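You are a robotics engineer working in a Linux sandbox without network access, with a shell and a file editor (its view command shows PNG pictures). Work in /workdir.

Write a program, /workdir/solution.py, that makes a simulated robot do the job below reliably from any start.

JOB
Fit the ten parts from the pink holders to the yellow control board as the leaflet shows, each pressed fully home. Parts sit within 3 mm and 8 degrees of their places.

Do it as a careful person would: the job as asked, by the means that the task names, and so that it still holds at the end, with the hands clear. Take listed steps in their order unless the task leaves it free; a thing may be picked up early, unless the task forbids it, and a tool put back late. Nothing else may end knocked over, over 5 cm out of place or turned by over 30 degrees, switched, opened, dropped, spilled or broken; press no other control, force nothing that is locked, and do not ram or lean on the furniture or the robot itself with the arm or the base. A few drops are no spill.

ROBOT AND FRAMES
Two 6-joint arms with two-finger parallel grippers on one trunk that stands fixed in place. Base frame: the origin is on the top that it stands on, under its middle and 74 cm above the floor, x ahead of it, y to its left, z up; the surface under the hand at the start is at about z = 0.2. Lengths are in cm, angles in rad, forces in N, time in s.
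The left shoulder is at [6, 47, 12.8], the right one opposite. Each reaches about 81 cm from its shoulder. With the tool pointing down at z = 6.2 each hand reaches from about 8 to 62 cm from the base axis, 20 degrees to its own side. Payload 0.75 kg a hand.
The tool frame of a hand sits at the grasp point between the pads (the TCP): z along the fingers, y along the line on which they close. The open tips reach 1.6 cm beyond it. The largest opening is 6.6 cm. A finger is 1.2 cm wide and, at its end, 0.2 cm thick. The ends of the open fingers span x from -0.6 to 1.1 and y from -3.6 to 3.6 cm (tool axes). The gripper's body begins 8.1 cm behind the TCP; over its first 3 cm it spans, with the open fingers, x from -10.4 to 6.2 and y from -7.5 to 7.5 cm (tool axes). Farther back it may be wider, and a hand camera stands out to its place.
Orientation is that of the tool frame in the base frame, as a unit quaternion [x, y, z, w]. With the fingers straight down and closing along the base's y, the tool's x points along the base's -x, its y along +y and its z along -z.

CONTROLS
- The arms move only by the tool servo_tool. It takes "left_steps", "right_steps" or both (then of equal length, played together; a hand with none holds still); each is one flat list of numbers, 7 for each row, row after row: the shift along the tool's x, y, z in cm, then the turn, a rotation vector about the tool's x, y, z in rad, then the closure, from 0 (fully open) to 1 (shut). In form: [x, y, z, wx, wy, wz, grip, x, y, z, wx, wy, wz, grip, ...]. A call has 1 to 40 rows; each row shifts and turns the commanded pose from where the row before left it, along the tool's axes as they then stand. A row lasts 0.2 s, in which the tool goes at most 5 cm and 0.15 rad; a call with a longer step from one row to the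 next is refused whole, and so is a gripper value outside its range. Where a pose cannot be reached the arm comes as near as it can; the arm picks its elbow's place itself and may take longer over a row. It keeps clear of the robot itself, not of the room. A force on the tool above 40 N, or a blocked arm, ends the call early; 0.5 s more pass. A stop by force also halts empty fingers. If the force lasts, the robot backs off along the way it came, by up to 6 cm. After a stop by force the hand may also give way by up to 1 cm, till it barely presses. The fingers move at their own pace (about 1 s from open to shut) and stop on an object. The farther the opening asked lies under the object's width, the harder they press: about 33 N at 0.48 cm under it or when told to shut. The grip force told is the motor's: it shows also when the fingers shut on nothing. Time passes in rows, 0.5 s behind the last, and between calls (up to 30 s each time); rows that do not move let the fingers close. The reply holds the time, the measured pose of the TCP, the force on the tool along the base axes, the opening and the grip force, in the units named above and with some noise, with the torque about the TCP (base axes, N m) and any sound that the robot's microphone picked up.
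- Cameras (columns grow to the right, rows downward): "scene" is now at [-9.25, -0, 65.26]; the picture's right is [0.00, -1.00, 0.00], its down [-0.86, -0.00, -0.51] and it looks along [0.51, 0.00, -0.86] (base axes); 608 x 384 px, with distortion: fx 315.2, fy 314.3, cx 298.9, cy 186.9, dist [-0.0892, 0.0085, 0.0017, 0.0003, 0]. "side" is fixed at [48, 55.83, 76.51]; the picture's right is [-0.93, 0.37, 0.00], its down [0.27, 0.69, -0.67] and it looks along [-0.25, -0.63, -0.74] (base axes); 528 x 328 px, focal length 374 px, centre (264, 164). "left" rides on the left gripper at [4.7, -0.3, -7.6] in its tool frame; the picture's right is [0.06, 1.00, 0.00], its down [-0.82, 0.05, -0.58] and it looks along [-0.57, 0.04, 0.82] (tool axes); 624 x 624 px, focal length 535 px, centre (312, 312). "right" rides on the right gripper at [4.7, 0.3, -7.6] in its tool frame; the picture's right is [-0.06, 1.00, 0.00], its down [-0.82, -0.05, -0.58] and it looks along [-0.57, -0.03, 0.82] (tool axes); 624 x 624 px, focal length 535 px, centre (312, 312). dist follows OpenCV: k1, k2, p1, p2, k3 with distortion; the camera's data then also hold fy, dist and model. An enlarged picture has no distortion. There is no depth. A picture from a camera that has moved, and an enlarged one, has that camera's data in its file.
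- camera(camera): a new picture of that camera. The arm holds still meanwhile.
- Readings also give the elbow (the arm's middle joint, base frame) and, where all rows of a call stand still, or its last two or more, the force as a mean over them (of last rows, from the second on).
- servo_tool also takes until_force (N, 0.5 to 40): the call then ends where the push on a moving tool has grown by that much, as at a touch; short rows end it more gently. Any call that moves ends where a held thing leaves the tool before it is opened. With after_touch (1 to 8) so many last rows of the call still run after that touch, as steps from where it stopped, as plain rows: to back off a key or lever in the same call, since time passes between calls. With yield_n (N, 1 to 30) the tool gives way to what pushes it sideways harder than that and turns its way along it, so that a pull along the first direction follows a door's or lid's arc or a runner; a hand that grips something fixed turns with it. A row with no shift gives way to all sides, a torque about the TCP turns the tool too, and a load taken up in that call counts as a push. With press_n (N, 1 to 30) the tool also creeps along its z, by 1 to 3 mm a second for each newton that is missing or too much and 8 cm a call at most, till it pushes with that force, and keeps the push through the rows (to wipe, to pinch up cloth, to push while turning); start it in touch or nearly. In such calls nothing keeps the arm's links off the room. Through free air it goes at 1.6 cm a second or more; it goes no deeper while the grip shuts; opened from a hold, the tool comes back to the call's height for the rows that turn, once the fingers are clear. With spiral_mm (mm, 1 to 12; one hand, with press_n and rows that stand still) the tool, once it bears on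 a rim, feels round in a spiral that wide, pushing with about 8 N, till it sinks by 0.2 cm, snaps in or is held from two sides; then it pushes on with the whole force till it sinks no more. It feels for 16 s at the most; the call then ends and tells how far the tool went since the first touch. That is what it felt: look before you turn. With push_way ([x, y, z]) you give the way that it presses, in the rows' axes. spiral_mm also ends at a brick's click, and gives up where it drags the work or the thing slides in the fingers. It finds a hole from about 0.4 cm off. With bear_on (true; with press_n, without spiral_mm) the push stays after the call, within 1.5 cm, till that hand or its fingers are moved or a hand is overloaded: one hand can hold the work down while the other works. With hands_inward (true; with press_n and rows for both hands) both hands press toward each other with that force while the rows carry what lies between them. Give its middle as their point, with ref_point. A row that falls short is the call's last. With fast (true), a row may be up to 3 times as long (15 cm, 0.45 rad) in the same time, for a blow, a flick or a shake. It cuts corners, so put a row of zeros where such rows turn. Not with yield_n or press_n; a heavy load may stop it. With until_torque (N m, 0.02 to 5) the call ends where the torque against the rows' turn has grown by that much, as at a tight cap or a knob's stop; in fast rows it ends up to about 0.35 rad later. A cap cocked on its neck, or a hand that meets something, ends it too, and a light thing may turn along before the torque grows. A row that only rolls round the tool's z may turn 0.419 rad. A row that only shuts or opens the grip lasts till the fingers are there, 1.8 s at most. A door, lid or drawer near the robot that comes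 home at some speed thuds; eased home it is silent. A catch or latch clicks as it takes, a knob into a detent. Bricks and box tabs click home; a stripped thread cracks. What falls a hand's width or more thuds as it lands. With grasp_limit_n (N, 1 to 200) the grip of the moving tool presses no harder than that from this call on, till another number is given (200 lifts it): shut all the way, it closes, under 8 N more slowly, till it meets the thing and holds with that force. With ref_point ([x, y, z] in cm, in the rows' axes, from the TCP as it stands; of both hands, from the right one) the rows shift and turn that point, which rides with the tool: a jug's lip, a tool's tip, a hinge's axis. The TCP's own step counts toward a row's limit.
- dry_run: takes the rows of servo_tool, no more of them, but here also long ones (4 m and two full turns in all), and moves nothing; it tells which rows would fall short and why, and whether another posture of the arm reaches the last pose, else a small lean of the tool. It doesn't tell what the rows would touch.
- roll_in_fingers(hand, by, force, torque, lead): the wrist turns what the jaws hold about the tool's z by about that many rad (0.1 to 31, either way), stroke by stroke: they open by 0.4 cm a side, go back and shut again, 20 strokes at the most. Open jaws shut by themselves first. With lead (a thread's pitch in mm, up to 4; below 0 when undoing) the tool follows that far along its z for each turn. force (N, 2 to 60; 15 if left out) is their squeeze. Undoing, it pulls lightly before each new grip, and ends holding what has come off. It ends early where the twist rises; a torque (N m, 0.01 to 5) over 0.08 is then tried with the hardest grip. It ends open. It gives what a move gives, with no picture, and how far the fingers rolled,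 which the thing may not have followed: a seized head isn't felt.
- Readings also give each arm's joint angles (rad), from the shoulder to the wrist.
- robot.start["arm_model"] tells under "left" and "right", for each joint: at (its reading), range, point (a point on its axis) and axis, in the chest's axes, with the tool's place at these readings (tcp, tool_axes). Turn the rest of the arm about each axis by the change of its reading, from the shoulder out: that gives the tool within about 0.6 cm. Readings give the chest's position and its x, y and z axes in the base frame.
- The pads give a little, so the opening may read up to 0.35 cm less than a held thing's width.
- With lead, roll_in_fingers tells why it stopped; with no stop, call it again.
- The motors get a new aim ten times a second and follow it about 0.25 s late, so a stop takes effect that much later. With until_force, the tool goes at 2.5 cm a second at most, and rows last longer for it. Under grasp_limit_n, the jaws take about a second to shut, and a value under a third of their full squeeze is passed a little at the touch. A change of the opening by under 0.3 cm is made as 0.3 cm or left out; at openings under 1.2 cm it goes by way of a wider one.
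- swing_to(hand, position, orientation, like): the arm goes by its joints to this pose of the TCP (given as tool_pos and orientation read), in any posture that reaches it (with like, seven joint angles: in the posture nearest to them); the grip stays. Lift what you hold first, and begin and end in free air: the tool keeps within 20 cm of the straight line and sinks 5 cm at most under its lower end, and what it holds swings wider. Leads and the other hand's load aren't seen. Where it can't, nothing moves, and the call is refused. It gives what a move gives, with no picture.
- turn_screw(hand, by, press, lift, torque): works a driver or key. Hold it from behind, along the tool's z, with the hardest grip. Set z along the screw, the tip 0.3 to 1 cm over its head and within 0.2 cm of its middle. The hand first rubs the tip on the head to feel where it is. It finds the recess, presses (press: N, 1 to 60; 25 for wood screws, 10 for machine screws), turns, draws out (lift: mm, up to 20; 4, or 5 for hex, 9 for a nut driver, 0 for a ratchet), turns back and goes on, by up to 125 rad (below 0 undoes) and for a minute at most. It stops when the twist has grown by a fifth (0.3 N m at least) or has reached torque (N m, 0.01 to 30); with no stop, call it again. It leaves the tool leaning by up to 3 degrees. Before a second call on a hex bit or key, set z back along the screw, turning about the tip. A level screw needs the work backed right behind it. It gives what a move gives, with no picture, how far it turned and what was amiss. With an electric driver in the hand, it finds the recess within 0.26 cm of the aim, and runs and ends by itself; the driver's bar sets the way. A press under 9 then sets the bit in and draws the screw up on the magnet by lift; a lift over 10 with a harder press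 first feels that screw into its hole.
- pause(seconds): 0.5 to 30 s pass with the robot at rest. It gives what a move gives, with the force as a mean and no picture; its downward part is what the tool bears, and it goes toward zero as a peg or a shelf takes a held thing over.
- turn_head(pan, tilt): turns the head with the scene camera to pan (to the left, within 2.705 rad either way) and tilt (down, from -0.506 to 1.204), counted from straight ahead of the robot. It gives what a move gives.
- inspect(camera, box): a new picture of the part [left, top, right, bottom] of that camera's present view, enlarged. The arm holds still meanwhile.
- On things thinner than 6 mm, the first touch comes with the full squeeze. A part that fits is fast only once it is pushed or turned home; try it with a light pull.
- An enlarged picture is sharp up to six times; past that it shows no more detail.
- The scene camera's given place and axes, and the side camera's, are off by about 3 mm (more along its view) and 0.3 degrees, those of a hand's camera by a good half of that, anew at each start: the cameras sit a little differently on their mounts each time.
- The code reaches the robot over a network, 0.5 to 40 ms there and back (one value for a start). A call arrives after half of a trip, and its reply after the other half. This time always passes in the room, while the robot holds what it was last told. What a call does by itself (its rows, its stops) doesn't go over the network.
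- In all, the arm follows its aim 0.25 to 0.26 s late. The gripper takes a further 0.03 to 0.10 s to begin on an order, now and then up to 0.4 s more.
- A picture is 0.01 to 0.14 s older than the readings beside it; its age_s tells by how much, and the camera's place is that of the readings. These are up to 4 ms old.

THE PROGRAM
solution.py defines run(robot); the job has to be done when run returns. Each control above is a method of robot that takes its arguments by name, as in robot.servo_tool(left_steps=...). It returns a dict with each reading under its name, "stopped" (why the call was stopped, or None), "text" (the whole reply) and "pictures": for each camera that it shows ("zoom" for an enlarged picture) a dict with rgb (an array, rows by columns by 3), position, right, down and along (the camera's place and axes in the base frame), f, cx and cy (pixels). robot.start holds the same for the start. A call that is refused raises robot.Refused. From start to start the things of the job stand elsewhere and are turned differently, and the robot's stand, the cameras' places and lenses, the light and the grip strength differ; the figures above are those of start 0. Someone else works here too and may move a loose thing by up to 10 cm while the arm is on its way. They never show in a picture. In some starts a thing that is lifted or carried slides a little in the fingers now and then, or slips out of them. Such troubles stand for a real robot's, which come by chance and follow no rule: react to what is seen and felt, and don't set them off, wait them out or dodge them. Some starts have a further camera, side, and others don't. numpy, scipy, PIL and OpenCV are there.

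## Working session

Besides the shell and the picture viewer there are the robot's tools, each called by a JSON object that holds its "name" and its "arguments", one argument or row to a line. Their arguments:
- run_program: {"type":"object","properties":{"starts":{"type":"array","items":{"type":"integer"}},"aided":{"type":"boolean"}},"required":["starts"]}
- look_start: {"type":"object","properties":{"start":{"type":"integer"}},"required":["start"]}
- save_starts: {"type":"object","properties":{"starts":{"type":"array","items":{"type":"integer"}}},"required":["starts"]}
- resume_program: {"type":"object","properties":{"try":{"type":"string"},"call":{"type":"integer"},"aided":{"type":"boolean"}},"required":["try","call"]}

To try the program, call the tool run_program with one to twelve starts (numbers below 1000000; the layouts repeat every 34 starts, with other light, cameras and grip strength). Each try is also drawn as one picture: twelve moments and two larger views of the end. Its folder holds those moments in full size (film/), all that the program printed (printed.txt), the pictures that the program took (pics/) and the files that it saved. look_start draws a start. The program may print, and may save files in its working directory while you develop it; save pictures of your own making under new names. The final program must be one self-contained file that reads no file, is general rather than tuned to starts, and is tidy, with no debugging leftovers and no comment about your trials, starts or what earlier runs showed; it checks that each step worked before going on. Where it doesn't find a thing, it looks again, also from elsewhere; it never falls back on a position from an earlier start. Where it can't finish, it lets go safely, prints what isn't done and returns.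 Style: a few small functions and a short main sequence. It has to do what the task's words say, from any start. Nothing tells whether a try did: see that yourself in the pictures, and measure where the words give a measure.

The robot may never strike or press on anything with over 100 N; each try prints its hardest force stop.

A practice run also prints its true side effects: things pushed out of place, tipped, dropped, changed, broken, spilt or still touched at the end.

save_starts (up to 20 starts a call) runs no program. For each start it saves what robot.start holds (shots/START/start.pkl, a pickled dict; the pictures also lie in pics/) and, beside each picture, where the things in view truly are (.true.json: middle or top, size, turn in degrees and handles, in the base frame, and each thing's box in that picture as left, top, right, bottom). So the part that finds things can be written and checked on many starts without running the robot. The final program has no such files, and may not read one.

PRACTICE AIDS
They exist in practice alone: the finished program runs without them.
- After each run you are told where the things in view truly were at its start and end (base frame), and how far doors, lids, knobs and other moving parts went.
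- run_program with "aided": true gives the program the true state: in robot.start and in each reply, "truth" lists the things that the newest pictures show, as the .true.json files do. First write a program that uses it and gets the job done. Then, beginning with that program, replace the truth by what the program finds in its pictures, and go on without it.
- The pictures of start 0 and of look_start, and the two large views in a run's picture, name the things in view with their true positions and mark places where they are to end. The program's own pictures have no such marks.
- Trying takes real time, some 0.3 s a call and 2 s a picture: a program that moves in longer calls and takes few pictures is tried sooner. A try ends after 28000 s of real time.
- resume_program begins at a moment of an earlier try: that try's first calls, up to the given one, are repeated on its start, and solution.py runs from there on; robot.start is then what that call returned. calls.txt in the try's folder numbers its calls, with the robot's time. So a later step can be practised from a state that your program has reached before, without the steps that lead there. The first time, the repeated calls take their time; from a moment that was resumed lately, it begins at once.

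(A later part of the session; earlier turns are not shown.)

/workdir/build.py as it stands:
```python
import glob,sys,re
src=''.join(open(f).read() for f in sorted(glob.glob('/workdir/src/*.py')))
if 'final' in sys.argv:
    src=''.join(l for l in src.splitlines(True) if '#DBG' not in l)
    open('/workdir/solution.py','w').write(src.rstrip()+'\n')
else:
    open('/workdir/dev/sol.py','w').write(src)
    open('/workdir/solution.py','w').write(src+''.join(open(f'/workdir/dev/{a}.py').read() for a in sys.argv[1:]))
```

```bash
cd /workdir; rm -rf runs/04[456]*/pics; python3 build.py final; cmp solution.py old/final_044.py && echo same; grep -c -i "dbg\|truth" solution.py
```

```text
same
0
```

{"name": "run_program", "arguments": {
  "starts": [130,131,132,133,134,135,136,137,138,139,140,141]
}}

```text
start 130: the program ran to its end; ended at 1344 s after 906 calls; force stops 0; side effects: none; picture: runs/047_start130/film.png
truly, at the start (base frame, cm): blue plug-in relay middle [36.8, 22.2, 1.5], turned -101.0 degrees; blue plug-in relay middle [21.2, 8.5, 1.4], turned -180.0 degrees; green controller card middle [36.1, -29.9, 3.2], turned -84.0 degrees; green blade fuse middle [23.7, -1.6, 0.9], turned 24.0 degrees; red blade fuse middle [34.3, -19.9, 0.8], turned -5.0 degrees; orange blade fuse middle [36.9, 6.6, 0.7], turned -152.0 degrees; green terminal plug middle [44.5, 5.3, 0.9], turned 173.0 degrees; grey terminal plug middle [48.6, 17.1, 0.9], turned -62.0 degrees; red display module middle [45.1, -26.7, 1.2], turned 86.0 degrees; black knob middle [47.0, -21.6, 1.0], turned 80.0 degrees; pink parts holder middle [30.7, -30.4, 1.4], turned -84.0 degrees; pink parts holder middle [33.5, 14.5, 1.1], turned -90.0 degrees; brass thumb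 nut middle [28.4, 27.2, 0.9], turned 90.0 degrees; control board leaflet middle [62.2, -9.8, 13.4], turned -92.0 degrees; copper secondary coil middle [26.6, 36.0, 1.2], turned -86.0 degrees; ferrite bar middle [35.5, 36.0, 0.7], turned -94.0 degrees
truly, at the end (base frame, cm): blue plug-in relay middle [36.1, 0.8, 4.7], turned -90.0 degrees; blue plug-in relay middle [36.2, -4.8, 4.7], turned -90.0 degrees; green controller card middle [36.4, -12.8, 5.1], turned -90.0 degrees; green blade fuse middle [31.8, 0.8, 4.6], turned -90.0 degrees; red blade fuse middle [31.7, -4.8, 4.6], turned 90.0 degrees; orange blade fuse middle [31.8, -10.4, 4.6], turned 90.0 degrees; green terminal plug middle [27.6, 0.6, 4.2], turned -90.0 degrees; grey terminal plug middle [27.6, -4.8, 4.2], turned -89.0 degrees; red display module middle [27.5, -11.0, 4.1], turned -90.0 degrees; black knob middle [31.3, -15.8, 4.7], turned 107.0 degrees; copper secondary coil middle [26.6, 36.0, 1.2], turned -86.0 degrees; pink parts holder middle [30.4, -30.7, 1.4], turned -84.0 degrees; brass thumb nut middle [28.4, 27.2, 0.9], turned 90.0 degrees; ferrite bar middle [35.5, 36.0, 0.7], turned -94.0 degrees; transformer foot plate middle [27.9, 50.0, 4.2], turned -90.0 degrees; steel clamp yoke middle [37.5, 50.0, 0.7], turned -88.0 degrees
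Setback: lost sight of the knob
All ten parts are fitted.

start 131: the program ran to its end; ended at 1446 s after 952 calls; force stops 0; side effects: none; picture: runs/047_start131/film.png
truly, at the start (base frame, cm): blue plug-in relay middle [42.0, 24.4, 1.5], turned 62.0 degrees; blue plug-in relay middle [18.1, 14.6, 1.5], turned 156.0 degrees; green controller card middle [28.0, -22.0, 3.2], turned -85.0 degrees; green blade fuse middle [35.8, 10.9, 0.9], turned -127.0 degrees; red blade fuse middle [35.9, -11.4, 0.9], turned -13.0 degrees; orange blade fuse middle [33.4, 27.4, 0.6], turned -126.0 degrees; green terminal plug middle [40.8, 4.9, 0.9], turned 48.0 degrees; grey terminal plug middle [41.9, 14.9, 0.9], turned 39.0 degrees; red display module middle [20.7, -30.5, 1.2], turned -3.0 degrees; black knob middle [43.2, -17.7, 1.0], turned -151.0 degrees; pink parts holder middle [28.5, 19.5, 1.1], turned -90.0 degrees; pink parts holder middle [22.6, -22.5, 1.4], turned -85.0 degrees; control board leaflet middle [57.0, 0.5, 13.4], turned -93.0 degrees; brass thumb nut middle [23.4, 32.2, 0.9], turned 90.0 degrees; ferrite bar middle [30.5, 41.0, 0.7], turned -94.0 degrees; copper secondary coil middle [21.6, 41.0, 1.2], turned -86.0 degrees
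truly, at the end (base frame, cm): blue plug-in relay middle [31.1, 5.8, 4.7], turned -90.0 degrees; blue plug-in relay middle [31.2, 0.2, 4.7], turned -90.0 degrees; green controller card middle [31.4, -7.8, 5.1], turned -90.0 degrees; green blade fuse middle [26.7, 5.8, 4.6], turned 90.0 degrees; red blade fuse middle [26.8, 0.2, 4.6], turned -90.0 degrees; orange blade fuse middle [26.7, -5.4, 4.6], turned 90.0 degrees; green terminal plug middle [22.5, 5.6, 4.2], turned -90.0 degrees; grey terminal plug middle [22.5, 0.2, 4.2], turned -90.0 degrees; red display module middle [22.5, -6.0, 4.0], turned -90.0 degrees; black knob middle [26.3, -10.8, 4.7], turned 150.0 degrees; brass thumb nut middle [23.4, 32.2, 0.9], turned 90.0 degrees; copper secondary coil middle [21.6, 41.0, 1.2], turned -86.0 degrees; ferrite bar middle [30.5, 41.0, 0.7], turned -94.0 degrees; pink parts holder middle [22.4, -22.8, 1.4], turned -85.0 degrees; pink parts holder middle [28.5, 19.5, 1.1], turned -90.0 degrees; transformer foot plate middle [22.9, 55.0, 4.2], turned -90.0 degrees
Setback: missed the red fuse
All ten parts are fitted.

start 132: the program ran to its end; ended at 1405 s after 976 calls; force stops 0; side effects: none; picture: runs/047_start132/film.png
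truly, at the start (base frame, cm): blue plug-in relay middle [19.9, 27.0, 1.5], turned -8.0 degrees; blue plug-in relay middle [41.5, 14.3, 1.5], turned 113.0 degrees; green controller card middle [27.6, -22.6, 3.2], turned -78.0 degrees; green blade fuse middle [51.3, 23.7, 0.6], turned -87.0 degrees; red blade fuse middle [41.4, -11.7, 0.6], turned -138.0 degrees; orange blade fuse middle [41.0, 23.2, 0.6], turned 44.0 degrees; green terminal plug middle [18.9, -9.0, 1.1], turned -84.0 degrees; grey terminal plug middle [28.6, 26.9, 0.9], turned 174.0 degrees; red display module middle [39.0, 0.4, 1.3], turned -52.0 degrees; black knob middle [20.8, -23.6, 2.8], turned -135.0 degrees; pink parts holder middle [28.4, 19.5, 1.1], turned -90.0 degrees; pink parts holder middle [22.3, -23.7, 1.4], turned -78.0 degrees; control board leaflet middle [55.6, -7.0, 13.4], turned -88.0 degrees; brass thumb nut middle [23.4, 32.2, 0.9], turned 90.0 degrees; ferrite bar middle [30.4, 41.0, 0.7], turned -94.0 degrees; copper secondary coil middle [21.6, 41.0, 1.2], turned -86.0 degrees
truly, at the end (base frame, cm): blue plug-in relay middle [31.1, 5.7, 4.8], turned -90.0 degrees; blue plug-in relay middle [31.1, 0.2, 4.7], turned -90.0 degrees; green controller card middle [31.4, -7.8, 5.1], turned -90.0 degrees; green blade fuse middle [26.8, 5.8, 4.6], turned -90.0 degrees; red blade fuse middle [26.8, 0.2, 4.6], turned -90.0 degrees; orange blade fuse middle [26.8, -5.4, 4.6], turned 90.0 degrees; green terminal plug middle [22.6, 5.6, 4.2], turned -90.0 degrees; grey terminal plug middle [22.5, 0.2, 4.2], turned -90.0 degrees; red display module middle [22.5, -6.0, 4.0], turned -90.0 degrees; black knob middle [26.4, -10.8, 4.7], turned -74.0 degrees; brass thumb nut middle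 [23.4, 32.2, 0.9], turned 90.0 degrees; copper secondary coil middle [21.6, 41.0, 1.2], turned -86.0 degrees; ferrite bar middle [30.4, 41.0, 0.7], turned -94.0 degrees; pink parts holder middle [22.0, -23.9, 1.4], turned -78.0 degrees; pink parts holder middle [28.4, 19.5, 1.1], turned -90.0 degrees; transformer foot plate middle [22.9, 55.0, 4.2], turned -90.0 degrees
All ten parts are fitted.

start 133: the program ran to its end; ended at 1453 s after 948 calls; force stops 0; side effects: none; picture: runs/047_start133/film.png
truly, at the start (base frame, cm): blue plug-in relay middle [21.8, 25.1, 1.5], turned -170.0 degrees; blue plug-in relay middle [20.5, 13.9, 1.4], turned -180.0 degrees; green controller card middle [43.8, -26.1, 3.2], turned -97.0 degrees; green blade fuse middle [42.0, -1.1, 0.6], turned 8.0 degrees; red blade fuse middle [21.5, -5.2, 0.5], turned 167.0 degrees; orange blade fuse middle [52.1, 26.9, 0.6], turned -78.0 degrees; green terminal plug middle [43.6, 16.0, 0.9], turned 2.0 degrees; grey terminal plug middle [46.2, 11.5, 0.9], turned -136.0 degrees; red display module middle [46.2, -8.7, 1.3], turned -161.0 degrees; black knob middle [25.7, -30.5, 1.0], turned -5.0 degrees; pink parts holder middle [34.1, 20.0, 1.1], turned -91.0 degrees; pink parts holder middle [38.4, -25.4, 1.4], turned -97.0 degrees; brass thumb nut middle [28.4, 32.2, 0.9], turned 90.0 degrees; control board leaflet middle [61.8, 0.6, 13.4], turned -87.0 degrees; copper secondary coil middle [26.6, 41.0, 1.2], turned -86.0 degrees; ferrite bar middle [35.4, 41.0, 0.7], turned -94.0 degrees
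truly, at the end (base frame, cm): blue plug-in relay middle [36.2, 0.2, 4.7], turned -90.0 degrees; blue plug-in relay middle [36.1, 5.8, 4.7], turned -91.0 degrees; green controller card middle [36.4, -7.8, 5.1], turned -90.0 degrees; green blade fuse middle [31.7, 5.8, 4.6], turned 90.0 degrees; red blade fuse middle [31.7, 0.2, 4.6], turned -90.0 degrees; orange blade fuse middle [31.8, -5.4, 4.6], turned 90.0 degrees; green terminal plug middle [27.5, 5.6, 4.2], turned -90.0 degrees; grey terminal plug middle [27.5, 0.2, 4.2], turned -90.0 degrees; red display module middle [27.6, -6.0, 4.0], turned -90.0 degrees; black knob middle [31.4, -10.8, 4.7], turned 58.0 degrees; copper secondary coil middle [26.6, 41.0, 1.2], turned -86.0 degrees; brass thumb nut middle [28.4, 32.2, 0.9], turned 90.0 degrees; ferrite bar middle [35.4, 41.0, 0.7], turned -94.0 degrees; pink parts holder middle [38.5, -25.5, 1.4], turned -97.0 degrees; pink parts holder middle [34.1, 20.0, 1.1], turned -91.0 degrees; transformer foot plate middle [27.9, 55.0, 4.2], turned -90.0 degrees
Setback: missed the red fuse
Setback: the relay K1 has to be taken anew from the table
Setback: the display is not where it seemed to be
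All ten parts are fitted.

start 134: the program ran to its end; ended at 1339 s after 881 calls; force stops 0; side effects: none; picture: runs/047_start134/film.png
truly, at the start (base frame, cm): blue plug-in relay middle [38.7, 10.6, 1.5], turned -179.0 degrees; blue plug-in relay middle [39.5, -5.3, 1.5], turned -132.0 degrees; green controller card middle [35.0, -23.2, 3.2], turned -82.0 degrees; green blade fuse middle [40.6, 5.4, 0.6], turned -72.0 degrees; red blade fuse middle [38.4, -12.7, 0.6], turned -1.0 degrees; orange blade fuse middle [37.8, 21.8, 0.6], turned -100.0 degrees; green terminal plug middle [32.0, 14.1, 0.9], turned 153.0 degrees; grey terminal plug middle [17.4, 5.9, 0.9], turned 170.0 degrees; red display module middle [17.6, -19.1, 1.2], turned -63.0 degrees; black knob middle [41.6, -24.8, 1.0], turned -172.0 degrees; pink parts holder middle [29.7, -24.0, 1.4], turned -82.0 degrees; control board leaflet middle [54.8, 10.0, 13.4], turned -91.0 degrees; pink parts holder middle [24.3, 20.8, 1.1], turned -81.0 degrees; brass thumb nut middle [23.4, 32.2, 0.9], turned 90.0 degrees; ferrite bar middle [30.5, 41.0, 0.7], turned -94.0 degrees; copper secondary coil middle [21.6, 41.0, 1.2], turned -86.0 degrees
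truly, at the end (base frame, cm): blue plug-in relay middle [31.1, 5.8, 4.7], turned -89.0 degrees; blue plug-in relay middle [31.1, 0.2, 4.7], turned -89.0 degrees; green controller card middle [31.3, -7.8, 5.1], turned -90.0 degrees; green blade fuse middle [26.7, 5.8, 4.6], turned -90.0 degrees; red blade fuse middle [26.7, 0.2, 4.6], turned -90.0 degrees; orange blade fuse middle [26.8, -5.4, 4.6], turned 90.0 degrees; green terminal plug middle [22.6, 5.6, 4.2], turned -90.0 degrees; grey terminal plug middle [22.5, 0.2, 4.2], turned -90.0 degrees; red display module middle [22.5, -6.0, 4.0], turned -90.0 degrees; black knob middle [26.4, -10.8, 4.7], turned -71.0 degrees; copper secondary coil middle [21.6, 41.0, 1.2], turned -86.0 degrees; brass thumb nut middle [23.4, 32.2, 0.9], turned 90.0 degrees; ferrite bar middle [30.5, 41.0, 0.7], turned -94.0 degrees; pink parts holder middle [29.4, -24.1, 1.4], turned -82.0 degrees; pink parts holder middle [24.3, 20.8, 1.1], turned -81.0 degrees; transformer foot plate middle [23.0, 55.0, 4.2], turned -90.0 degrees
All ten parts are fitted.

start 135: the program ran to its end; ended at 1558 s after 1073 calls; force stops 0; side effects: none; picture: runs/047_start135/film.png
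truly, at the start (base frame, cm): blue plug-in relay middle [28.4, 11.9, 1.6], turned 99.0 degrees; blue plug-in relay middle [39.4, 6.1, 1.5], turned -98.0 degrees; green controller card middle [36.0, -26.7, 3.2], turned -103.0 degrees; green blade fuse middle [21.0, 10.2, 1.2], turned 180.0 degrees; red blade fuse middle [15.7, -10.0, 0.5], turned 49.0 degrees; orange blade fuse middle [53.6, 21.8, 0.6], turned -110.0 degrees; green terminal plug middle [48.7, 21.7, 0.9], turned -148.0 degrees; grey terminal plug middle [42.1, 17.8, 0.9], turned 140.0 degrees; red display module middle [19.1, -22.3, 1.2], turned -134.0 degrees; black knob middle [27.7, -24.5, 2.8], turned -103.0 degrees; pink parts holder middle [30.8, -25.5, 1.4], turned -103.0 degrees; pink parts holder middle [28.5, 19.5, 1.1], turned -90.0 degrees; control board leaflet middle [53.8, -9.6, 13.4], turned -91.0 degrees; brass thumb nut middle [23.4, 32.2, 0.9], turned 90.0 degrees; ferrite bar middle [30.5, 41.0, 0.7], turned -94.0 degrees; copper secondary coil middle [21.6, 41.0, 1.2], turned -86.0 degrees
truly, at the end (base frame, cm): blue plug-in relay middle [31.2, 0.2, 4.7], turned -90.0 degrees; blue plug-in relay middle [31.1, 5.8, 4.7], turned -90.0 degrees; green controller card middle [31.4, -7.8, 5.1], turned -90.0 degrees; green blade fuse middle [26.8, 5.8, 4.6], turned -90.0 degrees; red blade fuse middle [26.7, 0.2, 4.6], turned -90.0 degrees; orange blade fuse middle [26.8, -5.4, 4.6], turned 90.0 degrees; green terminal plug middle [22.5, 5.6, 4.2], turned -90.0 degrees; grey terminal plug middle [22.5, 0.2, 4.2], turned -90.0 degrees; red display module middle [22.5, -6.0, 4.0], turned -90.0 degrees; black knob middle [26.3, -10.8, 4.7], turned -44.0 degrees; brass thumb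 nut middle [23.4, 32.2, 0.9], turned 90.0 degrees; copper secondary coil middle [21.6, 41.0, 1.2], turned -86.0 degrees; ferrite bar middle [30.5, 41.0, 0.7], turned -94.0 degrees; pink parts holder middle [30.7, -25.6, 1.4], turned -103.0 degrees; pink parts holder middle [28.4, 19.5, 1.1], turned -90.0 degrees; transformer foot plate middle [23.0, 55.0, 4.2], turned -90.0 degrees
Setback: the display is not where it seemed to be
All ten parts are fitted.

start 136: the program ran to its end; ended at 1361 s after 885 calls; force stops 0; side effects: none; picture: runs/047_start136/film.png
truly, at the start (base frame, cm): blue plug-in relay middle [16.7, 26.5, 1.5], turned 164.0 degrees; blue plug-in relay middle [41.0, 16.5, 1.5], turned 138.0 degrees; green controller card middle [30.3, -24.9, 3.2], turned -97.0 degrees; green blade fuse middle [39.9, 1.3, 0.6], turned -152.0 degrees; red blade fuse middle [38.0, -11.1, 0.6], turned 173.0 degrees; orange blade fuse middle [47.6, 20.1, 0.6], turned 26.0 degrees; green terminal plug middle [17.3, 19.0, 0.9], turned 148.0 degrees; grey terminal plug middle [36.4, 7.5, 0.9], turned -50.0 degrees; red display module middle [40.5, -28.4, 1.3], turned 128.0 degrees; black knob middle [32.9, -19.9, 2.8], turned 33.0 degrees; pink parts holder middle [28.5, 19.5, 1.1], turned -90.0 degrees; pink parts holder middle [24.9, -24.2, 1.4], turned -97.0 degrees; control board leaflet middle [54.9, -8.7, 13.4], turned -87.0 degrees; brass thumb nut middle [23.4, 32.2, 0.9], turned 90.0 degrees; ferrite bar middle [30.5, 41.0, 0.7], turned -94.0 degrees; copper secondary coil middle [21.6, 41.0, 1.2], turned -86.0 degrees
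truly, at the end (base frame, cm): blue plug-in relay middle [31.2, 5.8, 4.7], turned -90.0 degrees; blue plug-in relay middle [31.1, 0.2, 4.7], turned -90.0 degrees; green controller card middle [31.3, -7.8, 5.1], turned -90.0 degrees; green blade fuse middle [26.8, 5.8, 4.6], turned -90.0 degrees; red blade fuse middle [26.7, 0.2, 4.6], turned -90.0 degrees; orange blade fuse middle [26.7, -5.4, 4.6], turned 90.0 degrees; green terminal plug middle [22.5, 5.6, 4.2], turned -90.0 degrees; grey terminal plug middle [22.6, 0.2, 4.2], turned -90.0 degrees; red display module middle [22.6, -6.0, 4.0], turned -90.0 degrees; black knob middle [26.3, -10.8, 4.7], turned 76.0 degrees; copper secondary coil middle [21.6, 41.0, 1.2], turned -86.0 degrees; brass thumb nut middle [23.4, 32.2, 0.9], turned 90.0 degrees; ferrite bar middle [30.5, 41.0, 0.7], turned -94.0 degrees; pink parts holder middle [24.4, -24.5, 1.4], turned -98.0 degrees; pink parts holder middle [28.5, 19.5, 1.1], turned -90.0 degrees; transformer foot plate middle [23.0, 55.0, 4.2], turned -90.0 degrees
All ten parts are fitted.

start 137: the program ran to its end; ended at 1597 s after 1049 calls; force stops 1, the hardest at 40 N; side effects: none; picture: runs/047_start137/film.png
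truly, at the start (base frame, cm): blue plug-in relay middle [48.1, 27.1, 1.5], turned -145.0 degrees; blue plug-in relay middle [46.9, -5.1, 1.5], turned -107.0 degrees; green controller card middle [41.2, -23.2, 3.2], turned -93.0 degrees; green blade fuse middle [42.1, 5.4, 0.6], turned 18.0 degrees; red blade fuse middle [47.1, 9.7, 0.6], turned -178.0 degrees; orange blade fuse middle [21.7, 13.5, 0.5], turned -115.0 degrees; green terminal plug middle [44.4, 19.9, 0.9], turned 136.0 degrees; grey terminal plug middle [19.3, 9.1, 1.1], turned 88.0 degrees; red display module middle [23.9, -18.3, 1.1], turned 109.0 degrees; black knob middle [28.1, -32.9, 1.0], turned -24.0 degrees; pink parts holder middle [33.4, 19.5, 1.1], turned -90.0 degrees; pink parts holder middle [35.8, -22.9, 1.4], turned -93.0 degrees; brass thumb nut middle [28.4, 32.2, 0.9], turned 90.0 degrees; copper secondary coil middle [26.6, 41.0, 1.2], turned -86.0 degrees; ferrite bar middle [35.4, 41.0, 0.7], turned -94.0 degrees; control board leaflet middle [62.5, -3.1, 13.4], turned -90.0 degrees
truly, at the end (base frame, cm): blue plug-in relay middle [36.1, 5.8, 4.7], turned -91.0 degrees; blue plug-in relay middle [36.2, 0.2, 4.7], turned -90.0 degrees; green controller card middle [36.4, -7.8, 5.1], turned -90.0 degrees; green blade fuse middle [31.8, 5.8, 4.6], turned -90.0 degrees; red blade fuse middle [31.7, 0.2, 4.6], turned -90.0 degrees; orange blade fuse middle [31.8, -5.4, 4.6], turned 90.0 degrees; green terminal plug middle [27.5, 5.6, 4.2], turned -90.0 degrees; grey terminal plug middle [27.6, 0.2, 4.2], turned -90.0 degrees; red display module middle [27.6, -6.0, 4.0], turned -90.0 degrees; black knob middle [31.4, -10.8, 4.7], turned -161.0 degrees; copper secondary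 coil middle [26.6, 41.0, 1.2], turned -86.0 degrees; brass thumb nut middle [28.4, 32.2, 0.9], turned 90.0 degrees; ferrite bar middle [35.4, 41.0, 0.7], turned -94.0 degrees; pink parts holder middle [35.8, -23.0, 1.4], turned -94.0 degrees; pink parts holder middle [33.4, 19.5, 1.1], turned -90.0 degrees; transformer foot plate middle [27.9, 55.0, 4.2], turned -90.0 degrees
Setback: missed the green fuse
Setback: the green fuse sits askew in the fingers
Setback: the grey plug has to be taken anew from the table
All ten parts are fitted.

start 138: the program ran to its end; ended at 1449 s after 959 calls; force stops 0; side effects: none; picture: runs/047_start138/film.png
truly, at the start (base frame, cm): blue plug-in relay middle [30.6, 11.5, 1.5], turned 123.0 degrees; blue plug-in relay middle [46.6, 10.3, 1.5], turned -168.0 degrees; green controller card middle [40.6, -24.6, 3.2], turned -72.0 degrees; green blade fuse middle [40.1, 8.3, 0.8], turned 90.0 degrees; red blade fuse middle [42.0, -10.3, 0.6], turned -178.0 degrees; orange blade fuse middle [24.0, 10.6, 0.8], turned -175.0 degrees; green terminal plug middle [23.0, 4.7, 0.9], turned 102.0 degrees; grey terminal plug middle [22.0, 26.7, 0.9], turned -66.0 degrees; red display module middle [41.6, -33.1, 1.1], turned 172.0 degrees; black knob middle [42.2, -17.9, 1.0], turned 179.0 degrees; pink parts holder middle [35.5, -26.2, 1.4], turned -72.0 degrees; pink parts holder middle [30.5, 20.3, 1.1], turned -87.0 degrees; brass thumb nut middle [28.4, 32.2, 0.9], turned 90.0 degrees; control board leaflet middle [62.2, -4.0, 13.4], turned -92.0 degrees; ferrite bar middle [35.5, 41.0, 0.7], turned -94.0 degrees; copper secondary coil middle [26.6, 41.0, 1.2], turned -86.0 degrees
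truly, at the end (base frame, cm): blue plug-in relay middle [36.2, 0.2, 4.7], turned -90.0 degrees; blue plug-in relay middle [36.1, 5.8, 4.7], turned -90.0 degrees; green controller card middle [36.4, -7.8, 5.1], turned -90.0 degrees; green blade fuse middle [31.7, 5.8, 4.6], turned -90.0 degrees; red blade fuse middle [31.7, 0.2, 4.6], turned 90.0 degrees; orange blade fuse middle [31.8, -5.4, 4.6], turned 90.0 degrees; green terminal plug middle [27.5, 5.6, 4.2], turned -90.0 degrees; grey terminal plug middle [27.6, 0.2, 4.2], turned -90.0 degrees; red display module middle [27.5, -6.0, 4.0], turned -90.0 degrees; black knob middle [31.3, -10.8, 4.7], turned -115.0 degrees; copper secondary coil middle [26.6, 41.0, 1.2], turned -86.0 degrees; brass thumb nut middle [28.4, 32.2, 0.9], turned 90.0 degrees; pink parts holder middle [35.2, -26.4, 1.4], turned -72.0 degrees; ferrite bar middle [35.5, 41.0, 0.7], turned -94.0 degrees; pink parts holder middle [30.5, 20.3, 1.1], turned -87.0 degrees; transformer foot plate middle [28.0, 55.0, 4.2], turned -90.0 degrees
Setback: missed the green fuse
All ten parts are fitted.

start 139: the program ran to its end; ended at 1371 s after 918 calls; force stops 0; side effects: none; picture: runs/047_start139/film.png
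truly, at the start (base frame, cm): blue plug-in relay middle [40.1, 0.3, 1.5], turned -13.0 degrees; blue plug-in relay middle [42.4, 28.4, 1.5], turned -90.0 degrees; green controller card middle [28.5, -26.2, 3.2], turned -78.0 degrees; green blade fuse middle [40.9, -12.0, 0.6], turned -90.0 degrees; red blade fuse middle [42.3, -26.8, 0.6], turned -174.0 degrees; orange blade fuse middle [38.0, 13.8, 0.6], turned -30.0 degrees; green terminal plug middle [40.1, 5.8, 0.9], turned -28.0 degrees; grey terminal plug middle [32.4, 16.0, 0.9], turned -11.0 degrees; red display module middle [15.5, -14.3, 1.1], turned -107.0 degrees; black knob middle [39.2, -18.7, 1.0], turned -88.0 degrees; control board leaflet middle [55.8, -0.4, 13.4], turned -95.0 degrees; pink parts holder middle [23.3, -27.4, 1.4], turned -78.0 degrees; pink parts holder middle [28.5, 23.2, 1.1], turned -93.0 degrees; brass thumb nut middle [23.4, 32.2, 0.9], turned 90.0 degrees; ferrite bar middle [30.4, 41.0, 0.7], turned -94.0 degrees; copper secondary coil middle [21.6, 41.0, 1.2], turned -86.0 degrees
truly, at the end (base frame, cm): blue plug-in relay middle [31.2, 5.8, 4.7], turned -90.0 degrees; blue plug-in relay middle [31.1, 0.2, 4.7], turned -90.0 degrees; green controller card middle [31.4, -7.8, 5.1], turned -90.0 degrees; green blade fuse middle [26.7, 5.8, 4.6], turned -90.0 degrees; red blade fuse middle [26.7, 0.2, 4.6], turned -90.0 degrees; orange blade fuse middle [26.8, -5.4, 4.6], turned 90.0 degrees; green terminal plug middle [22.5, 5.6, 4.2], turned -90.0 degrees; grey terminal plug middle [22.5, 0.2, 4.2], turned -90.0 degrees; red display module middle [22.5, -6.0, 4.0], turned -90.0 degrees; black knob middle [26.4, -10.8, 4.7], turned -151.0 degrees; brass thumb nut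 middle [23.4, 32.2, 0.9], turned 90.0 degrees; copper secondary coil middle [21.6, 41.0, 1.2], turned -86.0 degrees; ferrite bar middle [30.4, 41.0, 0.7], turned -94.0 degrees; pink parts holder middle [23.1, -27.4, 1.4], turned -78.0 degrees; pink parts holder middle [28.5, 23.4, 1.1], turned -92.0 degrees; transformer foot plate middle [22.9, 55.0, 4.2], turned -90.0 degrees
All ten parts are fitted.

start 140: the program ran to its end; ended at 1399 s after 917 calls; force stops 0; side effects: none; picture: runs/047_start140/film.png
truly, at the start (base frame, cm): blue plug-in relay middle [36.5, -5.7, 1.6], turned 0.0 degrees; blue plug-in relay middle [17.0, 24.9, 1.5], turned 178.0 degrees; green controller card middle [37.4, -27.8, 3.2], turned -101.0 degrees; green blade fuse middle [43.4, 15.1, 0.6], turned 79.0 degrees; red blade fuse middle [16.8, -22.6, 0.6], turned 131.0 degrees; orange blade fuse middle [14.8, -2.0, 0.4], turned -115.0 degrees; green terminal plug middle [37.6, 12.7, 0.9], turned 64.0 degrees; grey terminal plug middle [42.3, 25.7, 0.9], turned 152.0 degrees; red display module middle [17.1, -9.2, 1.2], turned 140.0 degrees; black knob middle [28.6, -30.5, 2.8], turned -123.0 degrees; pink parts holder middle [32.1, -26.8, 1.4], turned -101.0 degrees; control board leaflet middle [53.7, -10.1, 13.4], turned -88.0 degrees; pink parts holder middle [29.8, 21.4, 1.1], turned -101.0 degrees; brass thumb nut middle [23.4, 32.2, 0.9], turned 90.0 degrees; ferrite bar middle [30.4, 41.0, 0.7], turned -94.0 degrees; copper secondary coil middle [21.6, 41.0, 1.2], turned -86.0 degrees
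truly, at the end (base frame, cm): blue plug-in relay middle [31.2, 0.2, 4.7], turned -90.0 degrees; blue plug-in relay middle [31.1, 5.8, 4.7], turned -90.0 degrees; green controller card middle [31.4, -7.8, 5.1], turned -90.0 degrees; green blade fuse middle [26.7, 5.8, 4.6], turned 90.0 degrees; red blade fuse middle [26.7, 0.3, 4.6], turned -90.0 degrees; orange blade fuse middle [26.8, -5.4, 4.6], turned 90.0 degrees; green terminal plug middle [22.5, 5.6, 4.2], turned -90.0 degrees; grey terminal plug middle [22.5, 0.2, 4.2], turned -90.0 degrees; red display module middle [22.6, -6.0, 4.0], turned -90.0 degrees; black knob middle [26.4, -10.8, 4.7], turned -8.0 degrees; brass thumb nut middle [23.4, 32.2, 0.9], turned 90.0 degrees; copper secondary coil middle [21.6, 41.0, 1.2], turned -86.0 degrees; ferrite bar middle [30.4, 41.0, 0.7], turned -94.0 degrees; pink parts holder middle [32.1, -26.9, 1.4], turned -101.0 degrees; pink parts holder middle [29.8, 21.4, 1.1], turned -101.0 degrees; transformer foot plate middle [22.9, 55.0, 4.2], turned -90.0 degrees
Setback: the relay K1 has to be taken anew from the table
All ten parts are fitted.

start 141: the program ran to its end; ended at 1671 s after 984 calls; force stops 0; side effects: none; picture: runs/047_start141/film.png
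truly, at the start (base frame, cm): blue plug-in relay middle [40.2, 10.8, 1.5], turned 31.0 degrees; blue plug-in relay middle [18.0, 2.2, 1.5], turned -171.0 degrees; green controller card middle [33.6, -23.9, 3.2], turned -97.0 degrees; green blade fuse middle [18.0, 29.4, 0.6], turned 156.0 degrees; red blade fuse middle [41.5, -15.1, 0.6], turned 58.0 degrees; orange blade fuse middle [42.2, -5.6, 0.6], turned -172.0 degrees; green terminal plug middle [26.0, 15.0, 0.9], turned -89.0 degrees; grey terminal plug middle [19.6, 11.3, 1.2], turned 120.0 degrees; red display module middle [41.5, -26.3, 1.3], turned 15.0 degrees; black knob middle [14.0, -28.7, 1.0], turned -99.0 degrees; pink parts holder middle [31.7, 21.8, 1.1], turned -99.0 degrees; pink parts holder middle [28.2, -23.3, 1.4], turned -97.0 degrees; control board leaflet middle [56.9, -0.5, 13.4], turned -89.0 degrees; brass thumb nut middle [23.4, 32.2, 0.9], turned 90.0 degrees; ferrite bar middle [30.5, 41.0, 0.7], turned -94.0 degrees; copper secondary coil middle [21.6, 41.0, 1.2], turned -86.0 degrees
truly, at the end (base frame, cm): blue plug-in relay middle [31.2, 0.2, 4.7], turned -90.0 degrees; blue plug-in relay middle [31.1, 5.8, 4.8], turned -90.0 degrees; green controller card middle [31.4, -7.8, 5.1], turned -90.0 degrees; green blade fuse middle [26.7, 5.8, 4.6], turned 90.0 degrees; red blade fuse middle [26.8, 0.2, 4.6], turned -90.0 degrees; orange blade fuse middle [26.8, -5.4, 4.6], turned -90.0 degrees; green terminal plug middle [22.6, 5.6, 4.2], turned -90.0 degrees; grey terminal plug middle [22.5, 0.2, 4.2], turned -91.0 degrees; red display module middle [22.5, -6.0, 4.0], turned -90.0 degrees; black knob middle [26.3, -10.8, 4.7], turned -68.0 degrees; copper secondary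 coil middle [21.6, 41.0, 1.2], turned -86.0 degrees; brass thumb nut middle [23.4, 32.2, 0.9], turned 90.0 degrees; ferrite bar middle [30.5, 41.0, 0.7], turned -94.0 degrees; pink parts holder middle [28.1, -23.3, 1.4], turned -96.0 degrees; pink parts holder middle [31.7, 21.8, 1.1], turned -99.0 degrees; transformer foot plate middle [23.0, 55.0, 4.2], turned -90.0 degrees
Setback: the relay K2 is not where it seemed to be
Setback: missed the green plug
Setback: the green plug sits askew in the fingers
Setback: the knob has to be taken anew from the table
All ten parts are fitted.
```

```bash
cd /workdir; cmp solution.py old/final_044.py && echo "solution.py == final_044"; cmp solution.py runs/047_start141/solution.py && echo "same file as was run"; grep -c -i "dbg\|truth" solution.py; grep -n "open(\"\|pickle\|^import\|^from" solution.py; for d in runs/047*; do echo "$d: $(tr '\n' '|' < $d/printed.txt)"; done; ls runs/047_start137/film
```

```text
solution.py == final_044
same file as was run
0
7:import collections
8:import functools
9:import itertools
11:import cv2
12:import numpy as np
13:from numpy.linalg import inv, norm
14:from scipy.optimize import least_squares
15:from scipy.spatial import ConvexHull
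16:from scipy.spatial.transform import Rotation
runs/047_start130: Setback: lost sight of the knob|All ten parts are fitted.|
runs/047_start131: Setback: missed the red fuse|All ten parts are fitted.|
runs/047_start132: All ten parts are fitted.|
runs/047_start133: Setback: missed the red fuse|Setback: the relay K1 has to be taken anew from the table|Setback: the display is not where it seemed to be|All ten parts are fitted.|
runs/047_start134: All ten parts are fitted.|
runs/047_start135: Setback: the display is not where it seemed to be|All ten parts are fitted.|
runs/047_start136: All ten parts are fitted.|
runs/047_start137: Setback: missed the green fuse|Setback: the green fuse sits askew in the fingers|Setback: the grey plug has to be taken anew from the table|All ten parts are fitted.|
runs/047_start138: Setback: missed the green fuse|All ten parts are fitted.|
runs/047_start139: All ten parts are fitted.|
runs/047_start140: Setback: the relay K1 has to be taken anew from the table|All ten parts are fitted.|
runs/047_start141: Setback: the relay K2 is not where it seemed to be|Setback: missed the green plug|Setback: the green plug sits askew in the fingers|Setback: the knob has to be taken anew from the table|All ten parts are fitted.|
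00_0s.png
01_42s.png
02_86s.png
03_154s.png
04_242s.png
05_362s.png
06_555s.png
07_727s.png
08_910s.png
09_1124s.png
10_1316s.png
11_1597s.png
```

View /workdir/runs/047_start137/film.png

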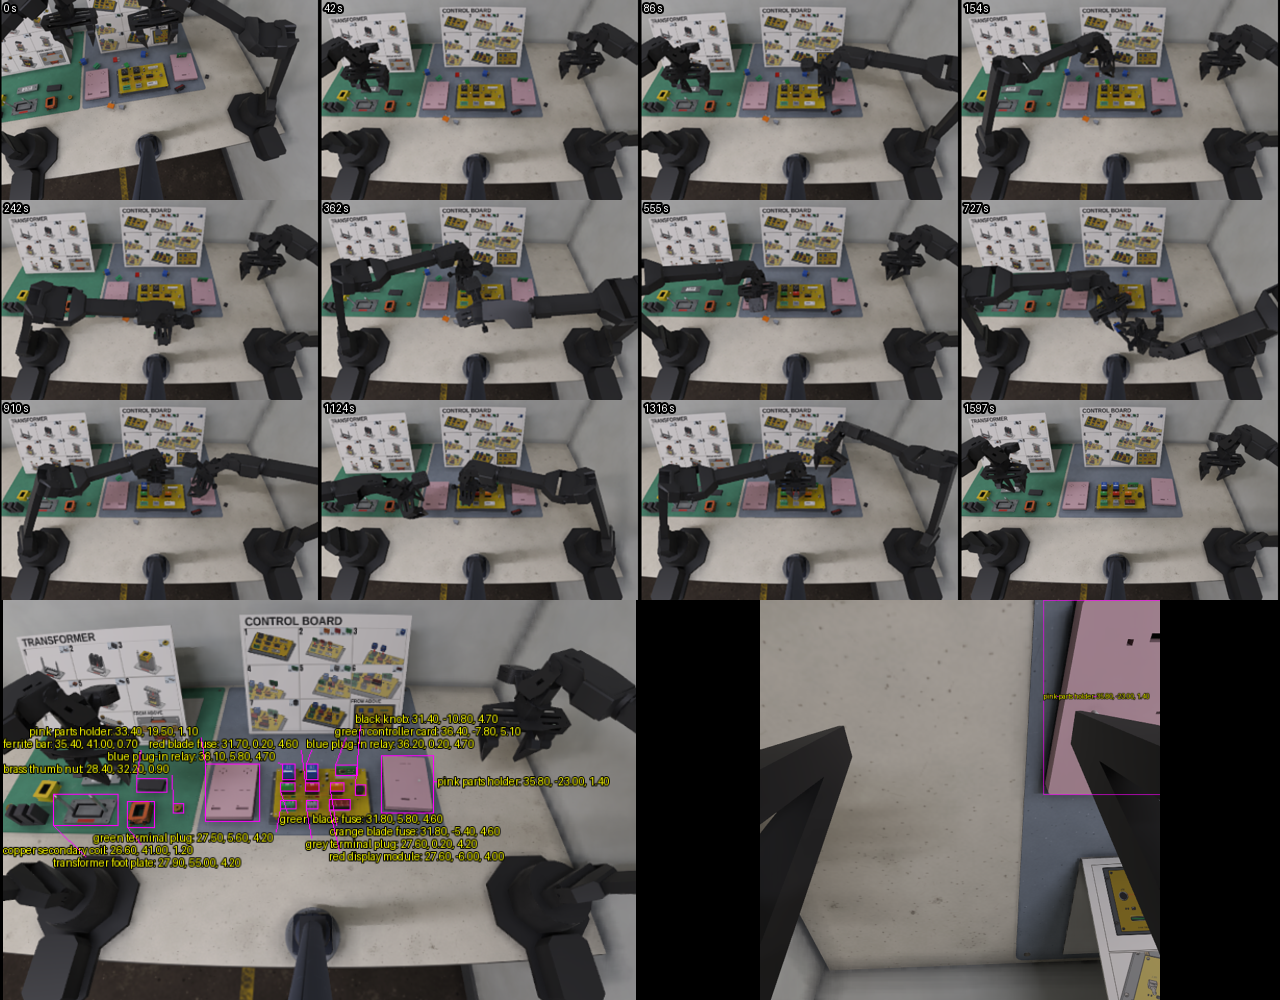

